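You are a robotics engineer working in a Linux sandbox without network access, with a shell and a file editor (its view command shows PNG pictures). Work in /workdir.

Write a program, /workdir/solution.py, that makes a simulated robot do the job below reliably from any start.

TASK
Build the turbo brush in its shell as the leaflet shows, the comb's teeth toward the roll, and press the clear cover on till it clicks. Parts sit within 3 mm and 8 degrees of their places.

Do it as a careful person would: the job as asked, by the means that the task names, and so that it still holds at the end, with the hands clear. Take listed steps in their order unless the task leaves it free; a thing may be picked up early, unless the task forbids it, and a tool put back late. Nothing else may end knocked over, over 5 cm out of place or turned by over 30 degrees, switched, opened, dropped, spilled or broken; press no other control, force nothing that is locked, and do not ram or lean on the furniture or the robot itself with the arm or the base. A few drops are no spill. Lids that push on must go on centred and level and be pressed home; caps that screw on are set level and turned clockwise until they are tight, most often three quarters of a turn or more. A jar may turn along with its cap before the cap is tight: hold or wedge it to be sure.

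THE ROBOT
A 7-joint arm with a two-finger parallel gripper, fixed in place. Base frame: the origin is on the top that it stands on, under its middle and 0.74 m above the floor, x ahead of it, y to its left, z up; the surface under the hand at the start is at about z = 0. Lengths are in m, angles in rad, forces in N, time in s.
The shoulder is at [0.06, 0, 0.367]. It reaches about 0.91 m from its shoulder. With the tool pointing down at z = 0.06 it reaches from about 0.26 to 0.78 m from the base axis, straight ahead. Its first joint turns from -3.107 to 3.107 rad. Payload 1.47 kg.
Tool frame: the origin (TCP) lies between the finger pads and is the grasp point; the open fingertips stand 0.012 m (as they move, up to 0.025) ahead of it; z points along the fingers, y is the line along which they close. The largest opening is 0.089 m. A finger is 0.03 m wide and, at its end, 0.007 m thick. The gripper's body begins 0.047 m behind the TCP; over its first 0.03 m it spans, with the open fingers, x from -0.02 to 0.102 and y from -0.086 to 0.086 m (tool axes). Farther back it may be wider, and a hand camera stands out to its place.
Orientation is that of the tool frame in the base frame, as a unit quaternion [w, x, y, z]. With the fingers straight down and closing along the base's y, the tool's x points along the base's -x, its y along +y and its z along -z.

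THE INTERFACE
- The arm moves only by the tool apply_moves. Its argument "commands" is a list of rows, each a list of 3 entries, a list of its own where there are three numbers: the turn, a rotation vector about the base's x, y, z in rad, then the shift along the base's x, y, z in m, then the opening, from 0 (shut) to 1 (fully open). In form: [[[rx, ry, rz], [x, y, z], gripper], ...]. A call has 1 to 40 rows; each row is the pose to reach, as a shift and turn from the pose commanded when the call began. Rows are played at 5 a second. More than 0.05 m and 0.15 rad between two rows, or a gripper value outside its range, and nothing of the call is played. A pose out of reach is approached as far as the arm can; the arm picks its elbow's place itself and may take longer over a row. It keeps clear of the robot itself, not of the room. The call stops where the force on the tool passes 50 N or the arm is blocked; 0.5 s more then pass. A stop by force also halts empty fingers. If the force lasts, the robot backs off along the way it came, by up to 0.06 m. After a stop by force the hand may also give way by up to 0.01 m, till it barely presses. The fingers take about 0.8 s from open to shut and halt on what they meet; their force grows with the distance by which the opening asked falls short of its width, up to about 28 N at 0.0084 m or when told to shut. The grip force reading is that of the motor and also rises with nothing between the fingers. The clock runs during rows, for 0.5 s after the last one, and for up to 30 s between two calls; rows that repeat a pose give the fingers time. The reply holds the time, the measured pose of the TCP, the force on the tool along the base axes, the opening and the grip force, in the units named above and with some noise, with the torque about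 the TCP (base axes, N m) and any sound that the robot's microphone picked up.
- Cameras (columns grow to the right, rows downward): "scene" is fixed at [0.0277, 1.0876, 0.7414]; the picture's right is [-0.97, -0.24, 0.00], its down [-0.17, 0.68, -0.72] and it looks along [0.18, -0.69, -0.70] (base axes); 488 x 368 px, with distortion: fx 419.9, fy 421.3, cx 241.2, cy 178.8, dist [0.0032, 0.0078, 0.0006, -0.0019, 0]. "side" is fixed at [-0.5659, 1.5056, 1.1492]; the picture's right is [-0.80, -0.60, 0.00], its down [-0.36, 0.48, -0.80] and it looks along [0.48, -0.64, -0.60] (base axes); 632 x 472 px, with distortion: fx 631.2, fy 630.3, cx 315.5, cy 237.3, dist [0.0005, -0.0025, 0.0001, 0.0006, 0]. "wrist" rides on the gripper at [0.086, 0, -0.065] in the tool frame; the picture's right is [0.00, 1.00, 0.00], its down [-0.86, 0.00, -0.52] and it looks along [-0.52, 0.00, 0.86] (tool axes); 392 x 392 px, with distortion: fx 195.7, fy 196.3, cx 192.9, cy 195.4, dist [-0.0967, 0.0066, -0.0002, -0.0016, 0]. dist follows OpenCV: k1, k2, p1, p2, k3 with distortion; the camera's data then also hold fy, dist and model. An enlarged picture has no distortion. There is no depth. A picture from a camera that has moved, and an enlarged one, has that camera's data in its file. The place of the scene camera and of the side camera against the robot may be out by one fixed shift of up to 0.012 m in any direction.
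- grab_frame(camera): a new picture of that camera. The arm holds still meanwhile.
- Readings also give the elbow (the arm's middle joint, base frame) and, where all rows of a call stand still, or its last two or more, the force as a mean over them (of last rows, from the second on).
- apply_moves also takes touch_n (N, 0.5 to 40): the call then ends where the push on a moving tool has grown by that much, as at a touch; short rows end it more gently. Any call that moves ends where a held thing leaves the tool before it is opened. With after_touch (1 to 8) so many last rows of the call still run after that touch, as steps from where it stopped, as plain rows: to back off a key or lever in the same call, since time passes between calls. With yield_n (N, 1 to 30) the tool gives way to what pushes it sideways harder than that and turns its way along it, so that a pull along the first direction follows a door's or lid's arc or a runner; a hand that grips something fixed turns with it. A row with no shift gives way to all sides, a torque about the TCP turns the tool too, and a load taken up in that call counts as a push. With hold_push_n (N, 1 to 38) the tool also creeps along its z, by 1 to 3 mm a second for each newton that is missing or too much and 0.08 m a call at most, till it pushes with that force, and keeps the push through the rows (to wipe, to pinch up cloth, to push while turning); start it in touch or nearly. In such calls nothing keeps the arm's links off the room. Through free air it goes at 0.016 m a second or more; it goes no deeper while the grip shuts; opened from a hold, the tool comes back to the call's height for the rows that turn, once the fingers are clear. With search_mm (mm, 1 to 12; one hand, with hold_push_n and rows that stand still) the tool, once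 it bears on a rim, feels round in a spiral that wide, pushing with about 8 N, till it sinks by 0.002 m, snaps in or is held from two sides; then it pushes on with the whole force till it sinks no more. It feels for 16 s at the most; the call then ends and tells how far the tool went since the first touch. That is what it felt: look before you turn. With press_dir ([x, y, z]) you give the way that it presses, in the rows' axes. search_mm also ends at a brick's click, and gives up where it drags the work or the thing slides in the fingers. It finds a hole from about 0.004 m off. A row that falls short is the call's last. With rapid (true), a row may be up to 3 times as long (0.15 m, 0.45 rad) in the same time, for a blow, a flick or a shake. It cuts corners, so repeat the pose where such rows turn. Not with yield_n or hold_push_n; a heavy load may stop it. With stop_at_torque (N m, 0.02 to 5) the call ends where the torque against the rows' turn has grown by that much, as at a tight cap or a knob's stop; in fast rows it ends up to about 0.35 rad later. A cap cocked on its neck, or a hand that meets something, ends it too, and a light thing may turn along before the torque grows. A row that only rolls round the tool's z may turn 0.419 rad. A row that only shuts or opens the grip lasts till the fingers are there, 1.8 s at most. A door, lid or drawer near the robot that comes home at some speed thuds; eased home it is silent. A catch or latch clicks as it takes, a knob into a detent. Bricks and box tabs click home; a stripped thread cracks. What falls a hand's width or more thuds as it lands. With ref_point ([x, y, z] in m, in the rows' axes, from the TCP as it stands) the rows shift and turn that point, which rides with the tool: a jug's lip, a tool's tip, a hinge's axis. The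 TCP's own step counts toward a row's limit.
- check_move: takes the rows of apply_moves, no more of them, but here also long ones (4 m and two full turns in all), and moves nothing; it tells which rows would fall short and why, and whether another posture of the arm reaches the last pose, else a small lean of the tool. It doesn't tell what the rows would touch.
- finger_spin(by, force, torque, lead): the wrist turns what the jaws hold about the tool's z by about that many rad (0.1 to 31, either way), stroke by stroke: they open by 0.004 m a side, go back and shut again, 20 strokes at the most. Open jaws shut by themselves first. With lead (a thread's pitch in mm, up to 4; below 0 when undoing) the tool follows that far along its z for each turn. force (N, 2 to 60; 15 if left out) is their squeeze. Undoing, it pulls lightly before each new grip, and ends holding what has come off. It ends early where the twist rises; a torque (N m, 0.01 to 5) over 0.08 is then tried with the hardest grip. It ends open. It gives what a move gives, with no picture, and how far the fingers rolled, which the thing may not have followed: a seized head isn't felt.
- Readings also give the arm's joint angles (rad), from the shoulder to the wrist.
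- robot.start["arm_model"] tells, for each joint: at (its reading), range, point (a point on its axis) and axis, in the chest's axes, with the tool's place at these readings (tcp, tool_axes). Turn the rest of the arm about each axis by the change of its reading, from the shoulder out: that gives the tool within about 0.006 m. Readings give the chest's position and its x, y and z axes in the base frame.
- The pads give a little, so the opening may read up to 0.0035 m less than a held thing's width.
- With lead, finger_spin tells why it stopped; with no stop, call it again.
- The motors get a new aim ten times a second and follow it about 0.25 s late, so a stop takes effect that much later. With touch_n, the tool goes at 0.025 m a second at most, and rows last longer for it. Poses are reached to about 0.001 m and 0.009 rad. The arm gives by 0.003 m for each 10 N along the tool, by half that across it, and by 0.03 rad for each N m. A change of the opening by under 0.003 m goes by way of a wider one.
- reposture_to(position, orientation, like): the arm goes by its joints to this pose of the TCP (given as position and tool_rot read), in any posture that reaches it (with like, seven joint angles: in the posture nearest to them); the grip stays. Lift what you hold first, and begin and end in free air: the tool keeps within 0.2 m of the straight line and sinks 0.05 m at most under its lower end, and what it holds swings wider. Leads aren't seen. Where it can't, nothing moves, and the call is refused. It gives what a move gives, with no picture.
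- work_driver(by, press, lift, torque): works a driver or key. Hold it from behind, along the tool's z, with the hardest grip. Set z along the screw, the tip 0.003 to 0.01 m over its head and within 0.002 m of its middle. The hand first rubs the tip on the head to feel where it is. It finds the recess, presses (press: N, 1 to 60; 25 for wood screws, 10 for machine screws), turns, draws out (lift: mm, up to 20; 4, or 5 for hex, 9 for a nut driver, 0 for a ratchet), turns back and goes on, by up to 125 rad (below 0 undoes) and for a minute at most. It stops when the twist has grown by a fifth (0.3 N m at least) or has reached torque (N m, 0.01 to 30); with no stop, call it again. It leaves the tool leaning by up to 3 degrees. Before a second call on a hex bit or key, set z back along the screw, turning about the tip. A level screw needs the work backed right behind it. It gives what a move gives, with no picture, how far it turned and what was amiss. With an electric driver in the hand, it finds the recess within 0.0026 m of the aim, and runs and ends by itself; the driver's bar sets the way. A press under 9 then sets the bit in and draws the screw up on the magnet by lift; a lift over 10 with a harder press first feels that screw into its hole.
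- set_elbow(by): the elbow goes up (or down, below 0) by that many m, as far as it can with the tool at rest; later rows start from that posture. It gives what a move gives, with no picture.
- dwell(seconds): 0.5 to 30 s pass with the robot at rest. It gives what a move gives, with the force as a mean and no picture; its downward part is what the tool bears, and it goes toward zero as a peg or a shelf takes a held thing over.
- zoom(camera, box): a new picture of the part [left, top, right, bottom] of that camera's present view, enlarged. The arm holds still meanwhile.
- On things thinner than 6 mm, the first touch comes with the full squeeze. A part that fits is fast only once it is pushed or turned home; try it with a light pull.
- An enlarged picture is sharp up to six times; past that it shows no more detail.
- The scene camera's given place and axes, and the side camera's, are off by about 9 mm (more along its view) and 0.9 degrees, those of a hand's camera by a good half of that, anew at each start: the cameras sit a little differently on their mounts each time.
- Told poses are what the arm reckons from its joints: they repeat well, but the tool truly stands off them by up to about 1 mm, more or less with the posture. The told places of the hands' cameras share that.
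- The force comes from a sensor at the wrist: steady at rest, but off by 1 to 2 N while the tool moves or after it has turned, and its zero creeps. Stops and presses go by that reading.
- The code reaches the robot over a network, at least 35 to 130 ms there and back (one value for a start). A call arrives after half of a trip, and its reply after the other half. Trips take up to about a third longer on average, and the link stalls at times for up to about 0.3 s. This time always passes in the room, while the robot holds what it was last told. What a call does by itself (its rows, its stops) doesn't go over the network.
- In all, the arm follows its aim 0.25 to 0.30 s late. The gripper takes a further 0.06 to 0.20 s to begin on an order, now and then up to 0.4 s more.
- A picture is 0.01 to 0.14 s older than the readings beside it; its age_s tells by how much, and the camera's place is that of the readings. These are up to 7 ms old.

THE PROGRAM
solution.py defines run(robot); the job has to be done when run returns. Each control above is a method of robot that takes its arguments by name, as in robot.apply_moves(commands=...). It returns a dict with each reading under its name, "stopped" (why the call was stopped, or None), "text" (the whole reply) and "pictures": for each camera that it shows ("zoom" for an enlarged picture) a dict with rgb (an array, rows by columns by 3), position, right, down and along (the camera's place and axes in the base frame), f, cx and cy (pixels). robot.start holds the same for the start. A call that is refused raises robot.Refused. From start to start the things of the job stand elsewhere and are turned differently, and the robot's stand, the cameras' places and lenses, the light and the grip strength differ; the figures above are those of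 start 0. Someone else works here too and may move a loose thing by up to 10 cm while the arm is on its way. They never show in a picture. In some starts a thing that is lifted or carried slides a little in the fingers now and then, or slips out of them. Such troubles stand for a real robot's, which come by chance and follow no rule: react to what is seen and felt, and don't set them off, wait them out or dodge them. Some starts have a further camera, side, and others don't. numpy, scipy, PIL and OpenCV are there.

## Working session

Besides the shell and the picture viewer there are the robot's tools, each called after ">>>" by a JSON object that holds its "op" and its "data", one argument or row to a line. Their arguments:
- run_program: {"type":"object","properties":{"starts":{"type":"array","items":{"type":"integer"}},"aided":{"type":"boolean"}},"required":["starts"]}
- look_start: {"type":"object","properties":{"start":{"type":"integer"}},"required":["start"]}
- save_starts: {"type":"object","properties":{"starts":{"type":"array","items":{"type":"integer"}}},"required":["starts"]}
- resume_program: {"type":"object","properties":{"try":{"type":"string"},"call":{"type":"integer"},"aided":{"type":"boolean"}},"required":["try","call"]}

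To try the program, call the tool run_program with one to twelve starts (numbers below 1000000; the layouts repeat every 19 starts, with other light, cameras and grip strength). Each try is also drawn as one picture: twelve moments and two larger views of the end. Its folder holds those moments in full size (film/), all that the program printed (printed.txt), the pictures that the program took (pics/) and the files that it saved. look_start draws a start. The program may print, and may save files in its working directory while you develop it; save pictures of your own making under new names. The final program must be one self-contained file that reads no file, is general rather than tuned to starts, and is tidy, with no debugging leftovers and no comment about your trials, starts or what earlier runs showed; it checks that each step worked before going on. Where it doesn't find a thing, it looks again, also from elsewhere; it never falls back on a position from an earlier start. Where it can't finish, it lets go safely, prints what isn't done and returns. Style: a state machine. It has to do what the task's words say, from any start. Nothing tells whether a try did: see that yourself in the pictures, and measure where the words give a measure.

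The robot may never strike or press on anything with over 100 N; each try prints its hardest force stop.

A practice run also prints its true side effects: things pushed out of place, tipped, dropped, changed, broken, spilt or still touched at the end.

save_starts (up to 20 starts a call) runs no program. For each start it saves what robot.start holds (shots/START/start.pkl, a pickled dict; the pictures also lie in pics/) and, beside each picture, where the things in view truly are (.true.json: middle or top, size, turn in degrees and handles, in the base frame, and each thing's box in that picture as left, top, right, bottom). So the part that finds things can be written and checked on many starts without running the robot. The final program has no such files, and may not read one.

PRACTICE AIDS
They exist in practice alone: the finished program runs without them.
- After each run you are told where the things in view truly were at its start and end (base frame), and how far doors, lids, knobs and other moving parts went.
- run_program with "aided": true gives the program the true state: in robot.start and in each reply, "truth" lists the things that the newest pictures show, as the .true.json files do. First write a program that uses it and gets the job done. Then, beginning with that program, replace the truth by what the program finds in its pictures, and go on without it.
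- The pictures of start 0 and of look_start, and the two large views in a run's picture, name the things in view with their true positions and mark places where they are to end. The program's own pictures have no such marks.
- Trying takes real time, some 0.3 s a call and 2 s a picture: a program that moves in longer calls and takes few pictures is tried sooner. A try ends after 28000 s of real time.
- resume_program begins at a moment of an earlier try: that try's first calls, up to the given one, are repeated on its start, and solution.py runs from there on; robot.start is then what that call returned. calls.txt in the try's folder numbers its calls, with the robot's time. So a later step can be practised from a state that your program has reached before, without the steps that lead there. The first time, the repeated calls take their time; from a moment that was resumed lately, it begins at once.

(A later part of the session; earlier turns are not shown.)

>>> {"op": "run_program", "data": {
  "starts": [0,1,2,3,4,6,7,8,9],
  "aided": true
}}

```text
start 0: the program ran to its end; ended at 44 s after 47 calls; force stops 0; side effects: none; picture: runs/016_start0/film.png
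truly, at the start (base frame, m): red comb middle [0.257, 0.267, 0.024], turned -82.0 degrees; bearing block middle [0.119, 0.349, 0.013], turned 123.0 degrees; bearing block middle [0.273, 0.167, 0.004], turned 48.0 degrees; small brush roll middle [0.155, 0.693, 0.034], turned -87.0 degrees; green turbine middle [0.234, 0.698, 0.034], turned -87.0 degrees; orange gear middle [0.322, 0.746, 0.034], turned -87.0 degrees; hose neck middle [0.102, 0.511, 0.019], turned -112.0 degrees; clear turbo brush cover middle [0.397, 0.288, 0.029], turned -84.0 degrees; white cone deck middle [0.382, 0.04, 0.01], turned -90.0 degrees; turbo brush leaflet middle [0.586, 0.495, 0.133], turned -90.0 degrees; comb board middle [0.227, 0.262, 0.011], turned -82.0 degrees; orange dust skirt middle [0.242, -0.02, 0.014], turned -90.0 degrees; mesh shroud middle [0.377, -0.11, 0.025], turned -90.0 degrees; turbo brush shell middle [0.258, 0.495, 0.026], turned -90.0 degrees
truly, at the end (base frame, m): red comb middle [0.257, 0.267, 0.024], turned -82.0 degrees; bearing block middle [0.119, 0.349, 0.013], turned 123.0 degrees; bearing block middle [0.273, 0.167, 0.004], turned 48.0 degrees; small brush roll middle [0.155, 0.693, 0.034], turned -87.0 degrees; green turbine middle [0.234, 0.698, 0.034], turned -87.0 degrees; orange gear middle [0.322, 0.746, 0.034], turned -87.0 degrees; hose neck middle [0.102, 0.511, 0.019], turned -112.0 degrees; clear turbo brush cover middle [0.397, 0.288, 0.029], turned -84.0 degrees; turbo brush shell middle [0.258, 0.495, 0.026], turned -90.0 degrees; axle board middle [0.249, 0.697, 0.019], turned -87.0 degrees; comb board middle [0.227, 0.262, 0.011], turned -82.0 degrees; turbo brush leaflet middle [0.586, 0.495, 0.133], turned -90.0 degrees
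mount [-0.4  -0.44 -0.62 -1.17  1.29 -1.32]
mount [-0.56  0.08 -0.25 -0.39  0.69 -1.75]
mount [-0.12 -0.54 -0.53 -1.59  0.1  -2.49]
mount [ 0.45  0.25 -0.36 -0.61  0.92 -0.99]
mount [-0.17  0.42  0.13  0.98  1.3  -2.27]

start 1: the program ran to its end; ended at 46 s after 47 calls; force stops 0; side effects: none; picture: runs/016_start1/film.png
truly, at the start (base frame, m): red comb middle [0.358, -0.052, 0.024], turned -142.0 degrees; bearing block middle [0.297, -0.09, 0.022], turned -148.0 degrees; bearing block middle [0.505, 0.026, 0.004], turned 10.0 degrees; small brush roll middle [0.67, 0.322, 0.034], turned -133.0 degrees; green turbine middle [0.729, 0.269, 0.034], turned -133.0 degrees; orange gear middle [0.825, 0.239, 0.034], turned -133.0 degrees; hose neck middle [0.585, 0.423, 0.019], turned 46.0 degrees; clear turbo brush cover middle [0.465, -0.201, 0.029], turned 131.0 degrees; comb board middle [0.34, -0.028, 0.011], turned -142.0 degrees; turbo brush shell middle [0.532, 0.167, 0.026], turned -135.0 degrees; turbo brush leaflet middle [0.764, -0.064, 0.133], turned -135.0 degrees; white cone deck middle [0.298, -0.242, 0.01], turned -135.0 degrees; orange dust skirt middle [0.157, -0.185, 0.014], turned -135.0 degrees
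truly, at the end (base frame, m): red comb middle [0.358, -0.052, 0.024], turned -142.0 degrees; bearing block middle [0.297, -0.09, 0.022], turned -148.0 degrees; bearing block middle [0.505, 0.026, 0.004], turned 10.0 degrees; small brush roll middle [0.67, 0.322, 0.034], turned -133.0 degrees; green turbine middle [0.729, 0.269, 0.034], turned -133.0 degrees; orange gear middle [0.825, 0.239, 0.034], turned -133.0 degrees; hose neck middle [0.585, 0.423, 0.019], turned 46.0 degrees; clear turbo brush cover middle [0.465, -0.201, 0.029], turned 131.0 degrees; turbo brush shell middle [0.532, 0.167, 0.026], turned -135.0 degrees; axle board middle [0.739, 0.258, 0.019], turned -133.0 degrees; turbo brush leaflet middle [0.764, -0.064, 0.133], turned -135.0 degrees; comb board middle [0.34, -0.028, 0.011], turned -142.0 degrees
mount [-0.6  -0.19  0.12 -0.59  0.37  0.2 ]
mount [ 0.03  0.26  0.09 -0.28 -0.64  0.08]
mount [-0.55 -0.09 -0.13 -0.87  0.24  0.08]
mount [-0.09 -0.98 -0.54 -1.55 -0.33 -0.21]
mount [ 0.66 -0.23 -0.06 -0.87 -1.32  1.29]

start 2: the program ran to its end; ended at 47 s after 47 calls; force stops 0; side effects: none; picture: runs/016_start2/film.png
truly, at the start (base frame, m): red comb middle [0.65, -0.401, 0.024], turned -43.0 degrees; bearing block middle [0.645, -0.469, 0.022], turned 160.0 degrees; bearing block middle [0.744, -0.133, 0.013], turned -107.0 degrees; small brush roll middle [0.28, -0.112, 0.034], turned -46.0 degrees; green turbine middle [0.337, -0.056, 0.034], turned -46.0 degrees; orange gear middle [0.372, 0.038, 0.034], turned -46.0 degrees; hose neck middle [0.496, 0.184, 0.019], turned -35.0 degrees; clear turbo brush cover middle [0.795, -0.274, 0.029], turned -41.0 degrees; axle board middle [0.348, -0.047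, 0.019], turned -46.0 degrees; turbo brush leaflet middle [0.755, 0.058, 0.133], turned -44.0 degrees
truly, at the end (base frame, m): red comb middle [0.65, -0.401, 0.024], turned -43.0 degrees; bearing block middle [0.645, -0.469, 0.022], turned 160.0 degrees; bearing block middle [0.744, -0.133, 0.013], turned -107.0 degrees; small brush roll middle [0.28, -0.112, 0.034], turned -46.0 degrees; green turbine middle [0.337, -0.056, 0.034], turned -46.0 degrees; orange gear middle [0.372, 0.038, 0.034], turned -46.0 degrees; hose neck middle [0.496, 0.184, 0.019], turned -35.0 degrees; clear turbo brush cover middle [0.795, -0.274, 0.029], turned -41.0 degrees; turbo brush shell middle [0.54, -0.175, 0.026], turned -45.0 degrees; axle board middle [0.348, -0.047, 0.019], turned -46.0 degrees; turbo brush leaflet middle [0.755, 0.058, 0.133], turned -44.0 degrees; comb board middle [0.629, -0.423, 0.011], turned -43.0 degrees
mount [-0.3  -0.39 -0.12 -0.76 -0.83  1.62]
mount [-0.3   0.07  0.06  0.63 -0.8   0.9 ]
mount [-0.12 -0.31 -0.33  0.08 -2.01  2.71]
mount [ 0.42 -0.35 -0.42 -0.65 -0.46  0.61]
mount [-0.11  0.11 -0.07 -0.81 -0.78  1.72]

start 3: the program ran to its end; ended at 47 s after 47 calls; force stops 0; side effects: none; picture: runs/016_start3/film.png
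truly, at the start (base frame, m): red comb middle [0.737, 0.133, 0.024], turned 9.0 degrees; bearing block middle [0.742, 0.197, 0.013], turned -153.0 degrees; bearing block middle [0.541, 0.331, 0.013], turned -119.0 degrees; small brush roll middle [0.294, 0.195, 0.034], turned -2.0 degrees; green turbine middle [0.296, 0.275, 0.034], turned -2.0 degrees; orange gear middle [0.255, 0.366, 0.034], turned -2.0 degrees; hose neck middle [0.379, 0.312, 0.028], turned -179.0 degrees; clear turbo brush cover middle [0.819, 0.329, 0.029], turned -2.0 degrees; turbo brush shell middle [0.555, 0.208, 0.026], turned 0.0 degrees; axle board middle [0.298, 0.289, 0.019], turned -2.0 degrees; comb board middle [0.741, 0.104, 0.011], turned 9.0 degrees; turbo brush leaflet middle [0.555, 0.536, 0.133], turned 0.0 degrees
truly, at the end (base frame, m): red comb middle [0.737, 0.133, 0.024], turned 9.0 degrees; bearing block middle [0.742, 0.197, 0.013], turned -153.0 degrees; bearing block middle [0.541, 0.331, 0.013], turned -119.0 degrees; small brush roll middle [0.294, 0.195, 0.034], turned -2.0 degrees; green turbine middle [0.296, 0.275, 0.034], turned -2.0 degrees; orange gear middle [0.255, 0.366, 0.034], turned -2.0 degrees; hose neck middle [0.379, 0.312, 0.028], turned -179.0 degrees; clear turbo brush cover middle [0.819, 0.329, 0.029], turned -2.0 degrees; turbo brush shell middle [0.555, 0.208, 0.026], turned 0.0 degrees; comb board middle [0.741, 0.104, 0.011], turned 9.0 degrees; axle board middle [0.298, 0.289, 0.019], turned -2.0 degrees; turbo brush leaflet middle [0.555, 0.536, 0.133], turned 0.0 degrees
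mount [ 0.5  -0.02  0.22 -0.62  1.02 -0.47]
mount [-0.09 -0.15  0.12 -1.12  0.13 -1.57]
mount [-0.24 -0.09 -0.21 -1.5  -1.   -1.78]
mount [-0.31 -0.7  -0.54 -0.51  0.75 -1.2 ]
mount [ 0.07  0.08 -0.2   0.76  0.12 -0.04]

start 4: the program ran to its end; ended at 47 s after 47 calls; force stops 0; side effects: none; picture: runs/016_start4/film.png
truly, at the start (base frame, m): red comb middle [0.303, -0.26, 0.024], turned -180.0 degrees; bearing block middle [0.169, -0.127, 0.013], turned 135.0 degrees; bearing block middle [0.287, -0.115, 0.013], turned 105.0 degrees; small brush roll middle [0.703, -0.115, 0.034], turned -177.0 degrees; green turbine middle [0.709, -0.195, 0.034], turned -177.0 degrees; orange gear middle [0.757, -0.282, 0.034], turned -177.0 degrees; hose neck middle [0.567, -0.435, 0.019], turned -108.0 degrees; clear turbo brush cover middle [0.234, -0.385, 0.029], turned 177.0 degrees; turbo brush shell middle [0.495, -0.258, 0.026], turned 180.0 degrees; comb board middle [0.303, -0.23, 0.011], turned -180.0 degrees; axle board middle [0.708, -0.209, 0.019], turned -177.0 degrees
truly, at the end (base frame, m): red comb middle [0.303, -0.26, 0.024], turned -180.0 degrees; bearing block middle [0.169, -0.127, 0.013], turned 135.0 degrees; bearing block middle [0.287, -0.115, 0.013], turned 105.0 degrees; small brush roll middle [0.703, -0.115, 0.034], turned -177.0 degrees; green turbine middle [0.709, -0.195, 0.034], turned -177.0 degrees; orange gear middle [0.757, -0.282, 0.034], turned -177.0 degrees; hose neck middle [0.567, -0.435, 0.019], turned -108.0 degrees; clear turbo brush cover middle [0.234, -0.385, 0.029], turned 177.0 degrees; turbo brush shell middle [0.495, -0.258, 0.026], turned 180.0 degrees; axle board middle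 [0.708, -0.209, 0.019], turned -177.0 degrees; comb board middle [0.303, -0.23, 0.011], turned -180.0 degrees; turbo brush leaflet middle [0.495, -0.586, 0.133], turned 180.0 degrees
mount [ 0.1  -0.63 -0.5  -0.4  -0.3  -0.03]
mount [-0.25 -0.31  0.01 -2.36 -0.06  0.84]
mount [-0.43 -0.57 -0.49 -0.23 -0.22 -0.91]
mount [ 0.06 -0.66 -0.4  -1.69  1.23 -0.13]
mount [ 0.35  0.18 -0.09 -0.91 -1.67  0.86]

start 6: the program ran to its end; ended at 44 s after 47 calls; force stops 0; side effects: none; picture: runs/016_start6/film.png
truly, at the start (base frame, m): red comb middle [0.128, -0.313, 0.024], turned -109.0 degrees; bearing block middle [0.243, -0.241, 0.013], turned 32.0 degrees; bearing block middle [0.28, -0.26, 0.013], turned 134.0 degrees; small brush roll middle [0.225, 0.144, 0.034], turned -87.0 degrees; green turbine middle [0.305, 0.149, 0.034], turned -87.0 degrees; orange gear middle [0.393, 0.197, 0.034], turned -87.0 degrees; hose neck middle [0.453, 0.0, 0.019], turned -73.0 degrees; clear turbo brush cover middle [0.365, -0.41, 0.029], turned 179.0 degrees; comb board middle [0.099, -0.303, 0.011], turned -109.0 degrees; white cone deck middle [0.382, -0.56, 0.01], turned -90.0 degrees; orange dust skirt middle [0.242, -0.62, 0.014], turned -90.0 degrees; turbo brush shell middle [0.258, -0.105, 0.026], turned -90.0 degrees; mesh shroud middle [0.377, -0.71, 0.025], turned -90.0 degrees; grey dust tube middle [0.212, -0.74, 0.034], turned -90.0 degrees
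truly, at the end (base frame, m): red comb middle [0.128, -0.313, 0.024], turned -109.0 degrees; bearing block middle [0.243, -0.241, 0.013], turned 32.0 degrees; bearing block middle [0.28, -0.26, 0.013], turned 134.0 degrees; small brush roll middle [0.225, 0.144, 0.034], turned -87.0 degrees; green turbine middle [0.305, 0.149, 0.034], turned -87.0 degrees; orange gear middle [0.393, 0.197, 0.034], turned -87.0 degrees; hose neck middle [0.453, 0.0, 0.019], turned -73.0 degrees; clear turbo brush cover middle [0.365, -0.41, 0.029], turned 179.0 degrees; turbo brush shell middle [0.258, -0.105, 0.026], turned -90.0 degrees; axle board middle [0.319, 0.149, 0.019], turned -87.0 degrees; turbo brush leaflet middle [0.586, -0.105, 0.133], turned -90.0 degrees; comb board middle [0.099, -0.303, 0.011], turned -109.0 degrees
mount [-0.1  -0.57 -0.22 -2.56 -1.   -0.44]
mount [-0.32 -0.35 -0.11 -2.11  1.59  0.27]
mount [ 0.25 -0.46 -0.32 -1.63 -1.89 -1.44]
mount [ 0.31 -0.31 -0.12  0.06 -0.01  1.84]
mount [-0.38  0.03 -0.12  1.19  2.47  0.7 ]

start 7: the program ran to its end; ended at 48 s after 47 calls; force stops 0; side effects: none; picture: runs/016_start7/film.png
truly, at the start (base frame, m): red comb middle [0.232, -0.255, 0.024], turned -179.0 degrees; bearing block middle [0.493, -0.126, 0.013], turned -37.0 degrees; bearing block middle [0.369, -0.166, 0.013], turned 67.0 degrees; small brush roll middle [0.693, -0.19, 0.034], turned -179.0 degrees; green turbine middle [0.696, -0.27, 0.034], turned -179.0 degrees; orange gear middle [0.74, -0.36, 0.034], turned -179.0 degrees; hose neck middle [0.489, -0.395, 0.019], turned -35.0 degrees; clear turbo brush cover middle [0.258, -0.367, 0.029], turned 178.0 degrees; turbo brush shell middle [0.495, -0.258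, 0.026], turned 180.0 degrees; axle board middle [0.694, -0.285, 0.019], turned -179.0 degrees; comb board middle [0.231, -0.225, 0.011], turned -179.0 degrees; turbo brush leaflet middle [0.544, -0.567, 0.133], turned 178.0 degrees
truly, at the end (base frame, m): red comb middle [0.232, -0.255, 0.024], turned -179.0 degrees; bearing block middle [0.493, -0.126, 0.013], turned -37.0 degrees; bearing block middle [0.369, -0.166, 0.013], turned 67.0 degrees; small brush roll middle [0.693, -0.19, 0.034], turned -179.0 degrees; green turbine middle [0.696, -0.27, 0.034], turned -179.0 degrees; orange gear middle [0.74, -0.36, 0.034], turned -179.0 degrees; hose neck middle [0.489, -0.395, 0.019], turned -35.0 degrees; clear turbo brush cover middle [0.258, -0.367, 0.029], turned 178.0 degrees; turbo brush shell middle [0.495, -0.258, 0.026], turned 180.0 degrees; axle board middle [0.694, -0.285, 0.019], turned -179.0 degrees; turbo brush leaflet middle [0.544, -0.567, 0.133], turned 178.0 degrees; comb board middle [0.231, -0.225, 0.011], turned -179.0 degrees
mount [-0.33 -0.07  0.89 -1.21  1.56 -0.6 ]
mount [ 0.33 -0.2   0.99 -0.34  2.28 -0.78]
mount [-0.    0.13  0.82 -2.23  1.11 -0.41]
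mount [-0.3  -0.28  0.51 -0.23  0.36 -0.41]
mount [ 0.32 -0.61  0.26 -0.05 -0.04 -0.9 ]

start 8: the program ran to its end; ended at 47 s after 47 calls; force stops 0; side effects: none; picture: runs/016_start8/film.png
truly, at the start (base frame, m): red comb middle [0.246, -0.257, 0.024], turned 180.0 degrees; bearing block middle [0.305, -0.11, 0.013], turned -16.0 degrees; bearing block middle [0.408, -0.406, 0.013], turned -75.0 degrees; small brush roll middle [0.719, -0.232, 0.034], turned 178.0 degrees; green turbine middle [0.718, -0.312, 0.034], turned 178.0 degrees; orange gear middle [0.758, -0.403, 0.034], turned 178.0 degrees; hose neck middle [0.479, -0.409, 0.019], turned 69.0 degrees; clear turbo brush cover middle [0.247, -0.386, 0.029], turned 178.0 degrees; comb board middle [0.246, -0.227, 0.011], turned 180.0 degrees; white cone deck middle [0.04, -0.382, 0.01], turned -180.0 degrees; orange dust skirt middle [-0.02, -0.242, 0.014], turned -180.0 degrees; turbo brush shell middle [0.495, -0.258, 0.026], turned -180.0 degrees; turbo brush leaflet middle [0.491, -0.58, 0.133], turned -180.0 degrees; mesh shroud middle [-0.11, -0.377, 0.025], turned -180.0 degrees
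truly, at the end (base frame, m): red comb middle [0.246, -0.257, 0.024], turned 180.0 degrees; bearing block middle [0.305, -0.11, 0.013], turned -16.0 degrees; bearing block middle [0.408, -0.406, 0.013], turned -75.0 degrees; small brush roll middle [0.719, -0.232, 0.034], turned 178.0 degrees; green turbine middle [0.718, -0.312, 0.034], turned 178.0 degrees; orange gear middle [0.758, -0.403, 0.034], turned 178.0 degrees; hose neck middle [0.479, -0.409, 0.019], turned 69.0 degrees; clear turbo brush cover middle [0.247, -0.386, 0.029], turned 178.0 degrees; turbo brush shell middle [0.495, -0.258, 0.026], turned -180.0 degrees; axle board middle [0.716, -0.327, 0.019], turned 178.0 degrees; turbo brush leaflet middle [0.491, -0.58, 0.133], turned -180.0 degrees; comb board middle [0.246, -0.227, 0.011], turned 180.0 degrees
mount [ 0.47 -3.51 -0.37 -0.18  1.08 -0.23]
mount [-0.06 -4.28 -0.51 -0.18 -0.    0.02]
mount [ 0.38 -3.68 -0.29 -0.63  1.27  0.52]
mount [ 0.37 -3.25  0.23 -1.69  0.04  0.92]
mount [-0.27 -3.71 -0.09 -1.12  0.35  0.19]

start 9: the program ran to its end; ended at 46 s after 47 calls; force stops 0; side effects: none; picture: runs/016_start9/film.png
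truly, at the start (base frame, m): red comb middle [0.716, 0.236, 0.024], turned 5.0 degrees; bearing block middle [0.376, 0.292, 0.013], turned 2.0 degrees; bearing block middle [0.421, 0.377, 0.013], turned 24.0 degrees; small brush roll middle [0.255, 0.145, 0.034], turned -3.0 degrees; green turbine middle [0.258, 0.225, 0.034], turned -3.0 degrees; orange gear middle [0.219, 0.317, 0.034], turned -3.0 degrees; hose neck middle [0.244, 0.431, 0.019], turned 50.0 degrees; clear turbo brush cover middle [0.801, 0.384, 0.029], turned -92.0 degrees; turbo brush shell middle [0.505, 0.208, 0.026], turned 0.0 degrees; axle board middle [0.26, 0.239, 0.019], turned -3.0 degrees
truly, at the end (base frame, m): red comb middle [0.716, 0.236, 0.024], turned 5.0 degrees; bearing block middle [0.376, 0.292, 0.013], turned 2.0 degrees; bearing block middle [0.421, 0.377, 0.013], turned 24.0 degrees; small brush roll middle [0.255, 0.145, 0.034], turned -3.0 degrees; green turbine middle [0.258, 0.225, 0.034], turned -3.0 degrees; orange gear middle [0.219, 0.317, 0.034], turned -3.0 degrees; hose neck middle [0.244, 0.431, 0.019], turned 50.0 degrees; clear turbo brush cover middle [0.801, 0.384, 0.029], turned -92.0 degrees; turbo brush shell middle [0.505, 0.208, 0.026], turned 0.0 degrees; axle board middle [0.26, 0.239, 0.019], turned -3.0 degrees; comb board middle [0.718, 0.206, 0.011], turned 5.0 degrees; turbo brush leaflet middle [0.505, 0.535, 0.133], turned 0.0 degrees
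mount [ 0.1  -0.72 -0.55 -2.06 -0.74  0.16]
mount [ 0.24 -0.6  -0.09 -2.31  0.21 -0.03]
mount [ 0.31  0.03  0.01 -1.12 -1.32  0.85]
mount [-0.57  0.33 -0.27  1.43 -0.04  1.08]
mount [-0.36 -0.41 -0.55 -2.14  2.04  1.77]
```

```bash
cd /workdir; ls; ls runs | tail -30; cat dev/src/00_head.py dev/src/10_geometry.py dev/src/20_models.py
```

```text
dev
pics
runs
shots
solution.py
start0
002_start10
003_start10
004_start18
005_start18
006_start18
007_start10
008_start10
009_start10
010_start10
011_start10
012_start10
013_start10
014_start10
015_start5
016_start0
016_start1
016_start2
016_start3
016_start4
016_start6
016_start7
016_start8
016_start9
"""Builds the turbo brush in its shell and presses the clear cover on.

Every thing of the job is a model made of convex solids. The hand camera finds each one by its
colours and edges; a planner picks a grip that clears the surroundings both where the part lies and
where it goes. A state machine takes the parts in the leaflet's order and checks each step by touch
and by sight.

Lengths are in mm and poses are 4 x 4 matrices; only the class Arm speaks the robot's units.
"""
import functools
import itertools

import cv2
import numpy as np
from scipy.ndimage import gaussian_filter1d
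from scipy.spatial import ConvexHull
from scipy.spatial.transform import Rotation


# ---------------------------------------------------------------------------------------------
# Poses and solids
# ---------------------------------------------------------------------------------------------

def shift(x=0.0, y=0.0, z=0.0):
    pose = np.eye(4)
    pose[:3, 3] = x, y, z
    return pose


def turn(axis, degrees):
    """Rotation about the axis 'x', 'y' or 'z'."""
    i, j = {'x': (1, 2), 'y': (2, 0), 'z': (0, 1)}[axis]
    cos, sin = np.cos(np.radians(degrees)), np.sin(np.radians(degrees))
    pose = np.eye(4)
    pose[i, i], pose[i, j], pose[j, i], pose[j, j] = cos, -sin, sin, cos
    return pose


def twist(step):
    """Pose of a shift and a rotation vector, given as six numbers."""
    pose = shift(*step[:3])
    pose[:3, :3] = Rotation.from_rotvec(step[3:]).as_matrix()
    return pose


def untwist(pose):
    return np.r_[pose[:3, 3], Rotation.from_matrix(pose[:3, :3]).as_rotvec()]


def inverse(pose):
    result = np.eye(4)
    result[:3, :3] = pose[:3, :3].T
    result[:3, 3] = -pose[:3, 3] @ pose[:3, :3]
    return result


def carry(pose, points):
    return np.asarray(points, float) @ pose[:3, :3].T + pose[:3, 3]


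def unit(vectors):
    return vectors / np.maximum(np.linalg.norm(vectors, axis=-1, keepdims=True), 1e-9)


def heading(pose):
    """Direction of the pose's x axis, seen from above, in degrees."""
    return np.degrees(np.arctan2(pose[1, 0], pose[0, 0]))


def box(xs, ys, zs):
    return np.array(list(itertools.product(xs, ys, zs)), float)


def prism(axis, ends, outline):
    """A convex outline drawn out along an axis; it lists the two other coordinates in order."""
    return np.vstack([np.insert(np.array(outline, float), 'xyz'.index(axis), end, axis=1) for end in ends])


def rod(axis, ends, diameter, sides=20):
    angles = np.arange(sides) * 2 * np.pi / sides
    radius = diameter / 2 * (1 + (np.pi / sides) ** 2 / 6)
    return prism(axis, ends, radius * np.c_[np.cos(angles), np.sin(angles)])


def both_sides(solids, axis='x'):
    """The solids and their mirror images."""
    sign = np.where(np.arange(3) == 'xyz'.index(axis), -1, 1)
    return list(solids) + [solid * sign for solid in solids]


def moved(pose, solids):
    return [carry(pose, solid) for solid in solids]


def inset(path, depth):
    """The open path, moved to its left by depth."""
    along = unit(np.diff(np.array(path, float), axis=0))
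    left = np.c_[-along[:, 1], along[:, 0]]
    before, after = np.vstack([left[:1], left]), np.vstack([left, left[-1:]])
    return path + depth * (before + after) / (1 + (before * after).sum(1))[:, None]


def walls(path, profile):
    """Solids that follow the path with a cross-section of (depth to the left, height) corners."""
    rings = [np.insert(inset(path, depth), 2, height, axis=1) for depth, height in profile]
    return [np.vstack([ring[i:i + 2] for ring in rings]) for i in range(len(path) - 1)]


class Model:
    """A union of coloured convex solids, with points sampled along its edges and over its faces."""

    def __init__(self, step, **solids_by_colour):
        self.step = step
        self.solids = [solid for solids in solids_by_colour.values() for solid in solids]
        self.colours = np.array([colour for colour, solids in solids_by_colour.items() for _ in solids])
        self.corners = np.vstack(self.solids)
        self.centre = (self.corners.min(0) + self.corners.max(0)) / 2
        self.radius = np.linalg.norm(self.corners - self.centre, axis=1).max()
        self.balls = np.array([np.r_[solid.mean(0), np.linalg.norm(solid - solid.mean(0), axis=1).max()]
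                               for solid in self.solids])
        self.planes, edges, faces = zip(*(self._sample(index) for index in range(len(self.solids))))
        self.first_plane = np.cumsum([0] + [len(planes) for planes in self.planes[:-1]])
        self.all_planes = np.vstack(self.planes)
        self.edges = self._true_edges(np.vstack(edges), np.repeat(self.colours, [len(e) for e in edges]))
        self.sharp = (self.edges[:, 2] * self.edges[:, 3]).sum(1) < 0.9
        skin = np.vstack(faces)
        exposed = self.distance(skin[:, 0] + 0.2 * skin[:, 1]) > 0
        self.skin = skin[exposed]
        self.skin_colour = np.repeat(self.colours, [len(f) for f in faces])[exposed]
        self.cloud = np.vstack([self.skin[:, 0], self.edges[self.sharp, 0]])

    def _sample(self, index):
        """Planes of a solid, its edge samples (point, direction, two normals, two ways across the
        faces) and its face samples (point, normal)."""
        solid = self.solids[index]
        hull = ConvexHull(solid)
        face = (np.abs(hull.equations[:, None] - hull.equations).max(2) < 1e-3).argmax(1)
        normals = hull.equations[:, :3]
        edges, faces = [], []
        for i, k in itertools.product(range(len(face)), range(3)):
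            j = hull.neighbors[i, k]
            if face[i] < face[j]:
                start, end = solid[np.delete(hull.simplices[i], k)]
                along = unit(end - start)
                across = np.cross(along, normals[[i, j]])
                across *= np.sign((across * normals[[j, i]]).sum(1))[:, None]
                count = int(np.ceil(np.linalg.norm(end - start) / self.step))
                edges += [[start + (end - start) * (n + 0.5) / count, along, normals[i], normals[j], *across]
                          for n in range(count)]
        triangles = solid[hull.simplices]
        sides = triangles[:, 1:] - triangles[:, :1]
        area = np.linalg.norm(np.cross(sides[:, 0], sides[:, 1]), axis=1) / 2
        count = int(area.sum() / self.step ** 2 / 2) + 4
        which = np.searchsorted(np.cumsum(area), (np.arange(count) + 0.5) / count * area.sum())
        mix = np.outer(np.arange(count), [0.7549, 0.5698]) % 1
        mix = np.where(mix.sum(1, keepdims=True) > 1, 1 - mix, mix)
        faces = np.stack([triangles[which, 0] + (mix[:, :, None] * sides[which]).sum(1), normals[which]], 1)
        return hull.equations[np.unique(face)], np.array(edges), faces

    def _true_edges(self, edges, colours):
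        """Leaves out the edges that are buried, and the seams where like-coloured faces run on."""
        point = edges[:, 0]
        keep = np.zeros(len(edges), bool)
        for side in (0, 1):
            keep |= self.distance(point - 0.1 * edges[:, 4 + side] + 0.05 * edges[:, 2 + side]) > 0
        for side in (0, 1):
            beyond, out = point + 0.3 * edges[:, 4 + side], 0.1 * edges[:, 2 + side]
            under = self._distances(beyond - out)
            keep &= ~((under.min(1) < 0) & (self.colours[under.argmin(1)] == colours)
                      & (self.distance(beyond + out) > 0) & ((edges[:, 2] * edges[:, 3]).sum(1) < 0.9))
        return edges[keep]

    def _distances(self, points):
        heights = points @ self.all_planes[:, :3].T + self.all_planes[:, 3]
        return np.maximum.reduceat(heights, self.first_plane, axis=1)

    def distance(self, points):
        """A lower bound of the distance of each point from the model; negative inside it."""
        return self._distances(points).min(1)

    def hides(self, points, eye):
        """Which points the model hides from the eye."""
        rays = points - eye
        lengths = np.linalg.norm(rays, axis=1)
        rays = rays / lengths[:, None]
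        to_balls = self.balls[:, :3] - eye
        near = (to_balls ** 2).sum(1) - (rays @ to_balls.T) ** 2 < self.balls[:, 3] ** 2
        hidden = np.zeros(len(points), bool)
        for index in np.flatnonzero(near.any(0) & (self.colours != 'clear')):
            chosen = np.flatnonzero(near[:, index] & ~hidden)
            planes = self.planes[index]
            rate = rays[chosen] @ planes[:, :3].T + 1e-12
            crossing = -(planes[:, :3] @ eye + planes[:, 3] + 0.03) / rate
            enter = np.where(rate < 0, crossing, 0).max(1)
            leave = np.where(rate > 0, crossing, np.inf).min(1)
            hidden[chosen] = enter < np.minimum(leave, lengths[chosen] - 0.2)
        return hidden

    def outline(self, eye):
        """Points and directions of the edges that face the eye."""
        facing = (self.edges[:, 2:4] * (eye - self.edges[:, :1])).sum(2) > 0
        return self.edges[np.where(self.sharp, facing.any(1), facing.sum(1) == 1), :2]


class Body:
    """A model in a pose: in the base frame, or in the tool frame while it is held."""

    def __init__(self, model, pose, held=False):
        self.model, self.pose, self.held = model, pose, held

    def pose_in(self, view):
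        return view.tool @ self.pose if self.held else self.pose


# ---------------------------------------------------------------------------------------------
# The things of the job and the robot's hand. The shell's y points to its neck, z = 0 is the table.
# ---------------------------------------------------------------------------------------------

def fork(thickness, width, notch, foot, seat, top, chamfer):
    """An upright with a notch for an axle along x."""
    ends = (-thickness / 2, thickness / 2)
    prong = [(notch / 2, foot), (width / 2, foot), (width / 2, top), (notch / 2 + chamfer, top), (notch / 2, top - 3)]
    return both_sides([prism('x', ends, prong)], 'y') + [box(ends, (-notch / 2, notch / 2), (foot, seat))]


def comb_holder(foot):
    cheek = prism('x', (45.4, 50.5), [(2, foot), (4.5, foot), (4.5, foot + 13), (3.3, foot + 13), (2, foot + 10.3)])
    return both_sides([cheek], 'y') + [box((50.5, 53.5), (-4.5, 4.5), (foot, foot + 13))]


def neck_cradle(foot, top):
    """A trough along y."""
    ends = (-18.8, 18.8)
    cheek = prism('y', ends, [(7.3, foot), (21.9, foot), (21.9, top), (18.8, top), (7.3, top - 11.5)])
    return both_sides([cheek]) + [box((-7.3, 7.3), ends, (foot, top - 11.5))]


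def make_shell():
    path = np.array([(0, -82), (78, -82), (86, -74), (86, 10), (36, 54), (21.9, 54)])
    inner = inset(path, 6.25)
    half = walls(path, [(0, 9), (0, 21), (4.5, 21), (4.5, 9)]) + walls(path, [(4.5, 9), (4.5, 26.9), (6.25, 26.9), (6.25, 9)])
    half += [prism('z', (9, 13), [*inner[:3], (79.75, -59), (0, -59)]), box((61.15, 79.75), (-59, -33), (9, 13)),
             prism('z', (9, 13), [(0, -33), (79.75, -33), *inner[3:5], (0, inner[4, 1])])]
    socket = (both_sides([prism('y', (-10.9, 10.9), [(4.3, 13), (6.2, 13), (6.2, 20), (4.3, 18)])])
              + both_sides([prism('x', (-6.2, 6.2), [(8.4, 13), (10.9, 13), (10.9, 20), (8.4, 17.5)])], 'y'))
    half += moved(shift(67.3, -46), socket) + moved(shift(0, -69), comb_holder(13))
    solids = both_sides(half) + moved(shift(0, 63.15), neck_cradle(9, 28.9)) + [box((-19.7, 19.7), (37.3, 39.1), (13, 16.8))]
    for x, y in (-67, -16), (-45.5, -16), (-45.5, 11), (22.8, 11):
        solids += moved(shift(x, y), fork(4, 12.7, 6.8, 13, 32.7, 42, 1.75))
    return Model(3.0, dark=solids)


def make_cover():
    path = np.array([(0, -68), (78, -68), (86, -60), (86, 24), (36, 68), (23, 68)])
    roof = (30.6, 31.8, 44.8, 44)
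    dome = [(side * x, y, z) for (x, y), top in zip(path[1:], roof) for side in (-1, 1) for z in (6, top)]
    handle = prism('x', (-6.8, 6.8), [(-25.3, 37.2), (17.7, 43.8), (13.7, 58), (-21.8, 58)])
    return Model(3.0, clear=[np.array(dome)], purple=[handle], rim=both_sides(walls(path, [(0, 0), (0, 6), (2.2, 6), (2.2, 0)])))


def finger_reach(gap):
    """How far the fingertips stand ahead of the tool's origin."""
    return np.sqrt(55 ** 2 - (gap / 2 - 9) ** 2) - 29.9


@functools.lru_cache(maxsize=None)
def hand_model(gap):
    """The fingers at this opening, their links and the gripper's body, in the tool frame."""
    y, z = gap / 2, finger_reach(gap)
    finger = [box((-15.5, 15.5), (y, y + 7.4), (z - 39, z)), box((-9, 9), (y, y + 14.3), (z - 39, z - 9)),
              prism('x', (-15.5, 15.5), [(y + 2, z - 39), (y + 14, z - 39), (y + 18, z - 46), (27, -78), (13, -78)]),
              prism('x', (-9, 9), [(y + 14, z - 39), (y + 34, z - 57), (y + 42, z - 70), (45, -95), (20, -76)])]
    housing = np.vstack([box((-20, 20), (-42, 42), (-47,)), box((-37, 37), (-50, 50), (-85, -150))])
    return Model(12.0, dark=both_sides(finger, 'y') + [housing, box((-60, -37), (-17, 17), (-120, -80))],
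                 clear=[box((70, 102), (-17, 17), (-100, -47)), box((30, 80), (-8, 8), (-150, -90)), rod('z', (-290, -150), 96, 8)])


SHELL = make_shell()
SHELL_BOARD = Model(4.0, wood=[box((-99.8, 99.8), (-97.8, 95.7), (0, 8.6))],
                    white=both_sides([box((86.7, 96.4), (-65.9, 7.8), (8.6, 17.5))])
                    + [box((-29.8, 29.8), (-92.5, -82.7), (8.6, 17.5)), box((-18, 18), (82.2, 91.8), (8.6, 17.5))])
AXLE_BOARD = Model(4.0, wood=[box((-85, 85), (-130, 130), (0, 9))] + moved(shift(36, 77), neck_cradle(9, 28))
                   + [solid for x, y in ((-67.3, -95), (67.3, -95), (-31.2, -15), (37.2, -15), (-55.7, 75), (-34.2, 75))
                      for solid in moved(shift(x, y), fork(4, 12.7, 6.8, 9, 31, 37, 1.75))])
COMB_BOARD = Model(4.0, dark=[box((-75, 75), (-78, 22), (0, 9))] + both_sides(comb_holder(9)))
LEAFLET = Model(15.0, white=[prism('x', (-210, 210), [(-96, 0), (96, 265), (96, 0)])])
STAND = Model(12.0, dark=[box((-140, 140), (-205, 205), (68, 100)), rod('z', (0, 68), 200, 12)],
              white=[carry(shift(60), rod('z', (100, 420), 130, 12))])

BLOCK = Model(1.2, brass=fork(8, 16, 6.7, 0, 12, 25, 2.8))
COMB = Model(1.8, red=[box((-49.8, 49.8), (-1.5, 1.5), (0, 30))]
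             + [prism('x', (x - 1.1, x + 1.1), [(1, 12.3), (5.3, 15), (1, 22.5)]) for x in range(-40, 41, 5)])
ROLL = Model(2.0, steel=[rod('x', (-73.8, 73.8), 5.8, 16)],
             white=[rod('x', (-60.1, -52), 27.2), rod('x', (-63.1, -48), 10.8, 16)],
             purple=[rod('x', (-48.1, -45), 32.1, 28), rod('x', (-45, 56.9), 21, 24), rod('x', (56.9, 60), 32.1, 28),
                     rod('x', (60, 63.1), 10.8, 16)])
GEAR = Model(1.5, steel=[rod('x', (-14.6, 14.6), 5.8, 16)], orange=[rod('x', (-8.35, 8.35), 10.8, 16), rod('x', (-4, 4), 37.6, 32)])
TURBINE = Model(2.0, steel=[rod('x', (-35.6, 44.4), 5.8, 16)], brass=[rod('x', (-43.6, -35.6), 19.3)],
                green=[rod('x', (-26.4, -22.3), 10.8, 16), rod('x', (0.3, 32.4), 42.9, 32), rod('x', (32.4, 36.4), 10.8, 16)])
NECK = Model(2.0, grey=[rod('x', (-33, -28.7), 41, 32), rod('x', (-28.7, 33), 35, 32)],
             mark=[rod('x', (-33.1, 33.1), 30, 32)] + [rod('x', (x, x + 1.3), 35.6, 32) for x in (19, 23, 27)])
COVER = make_cover()
```

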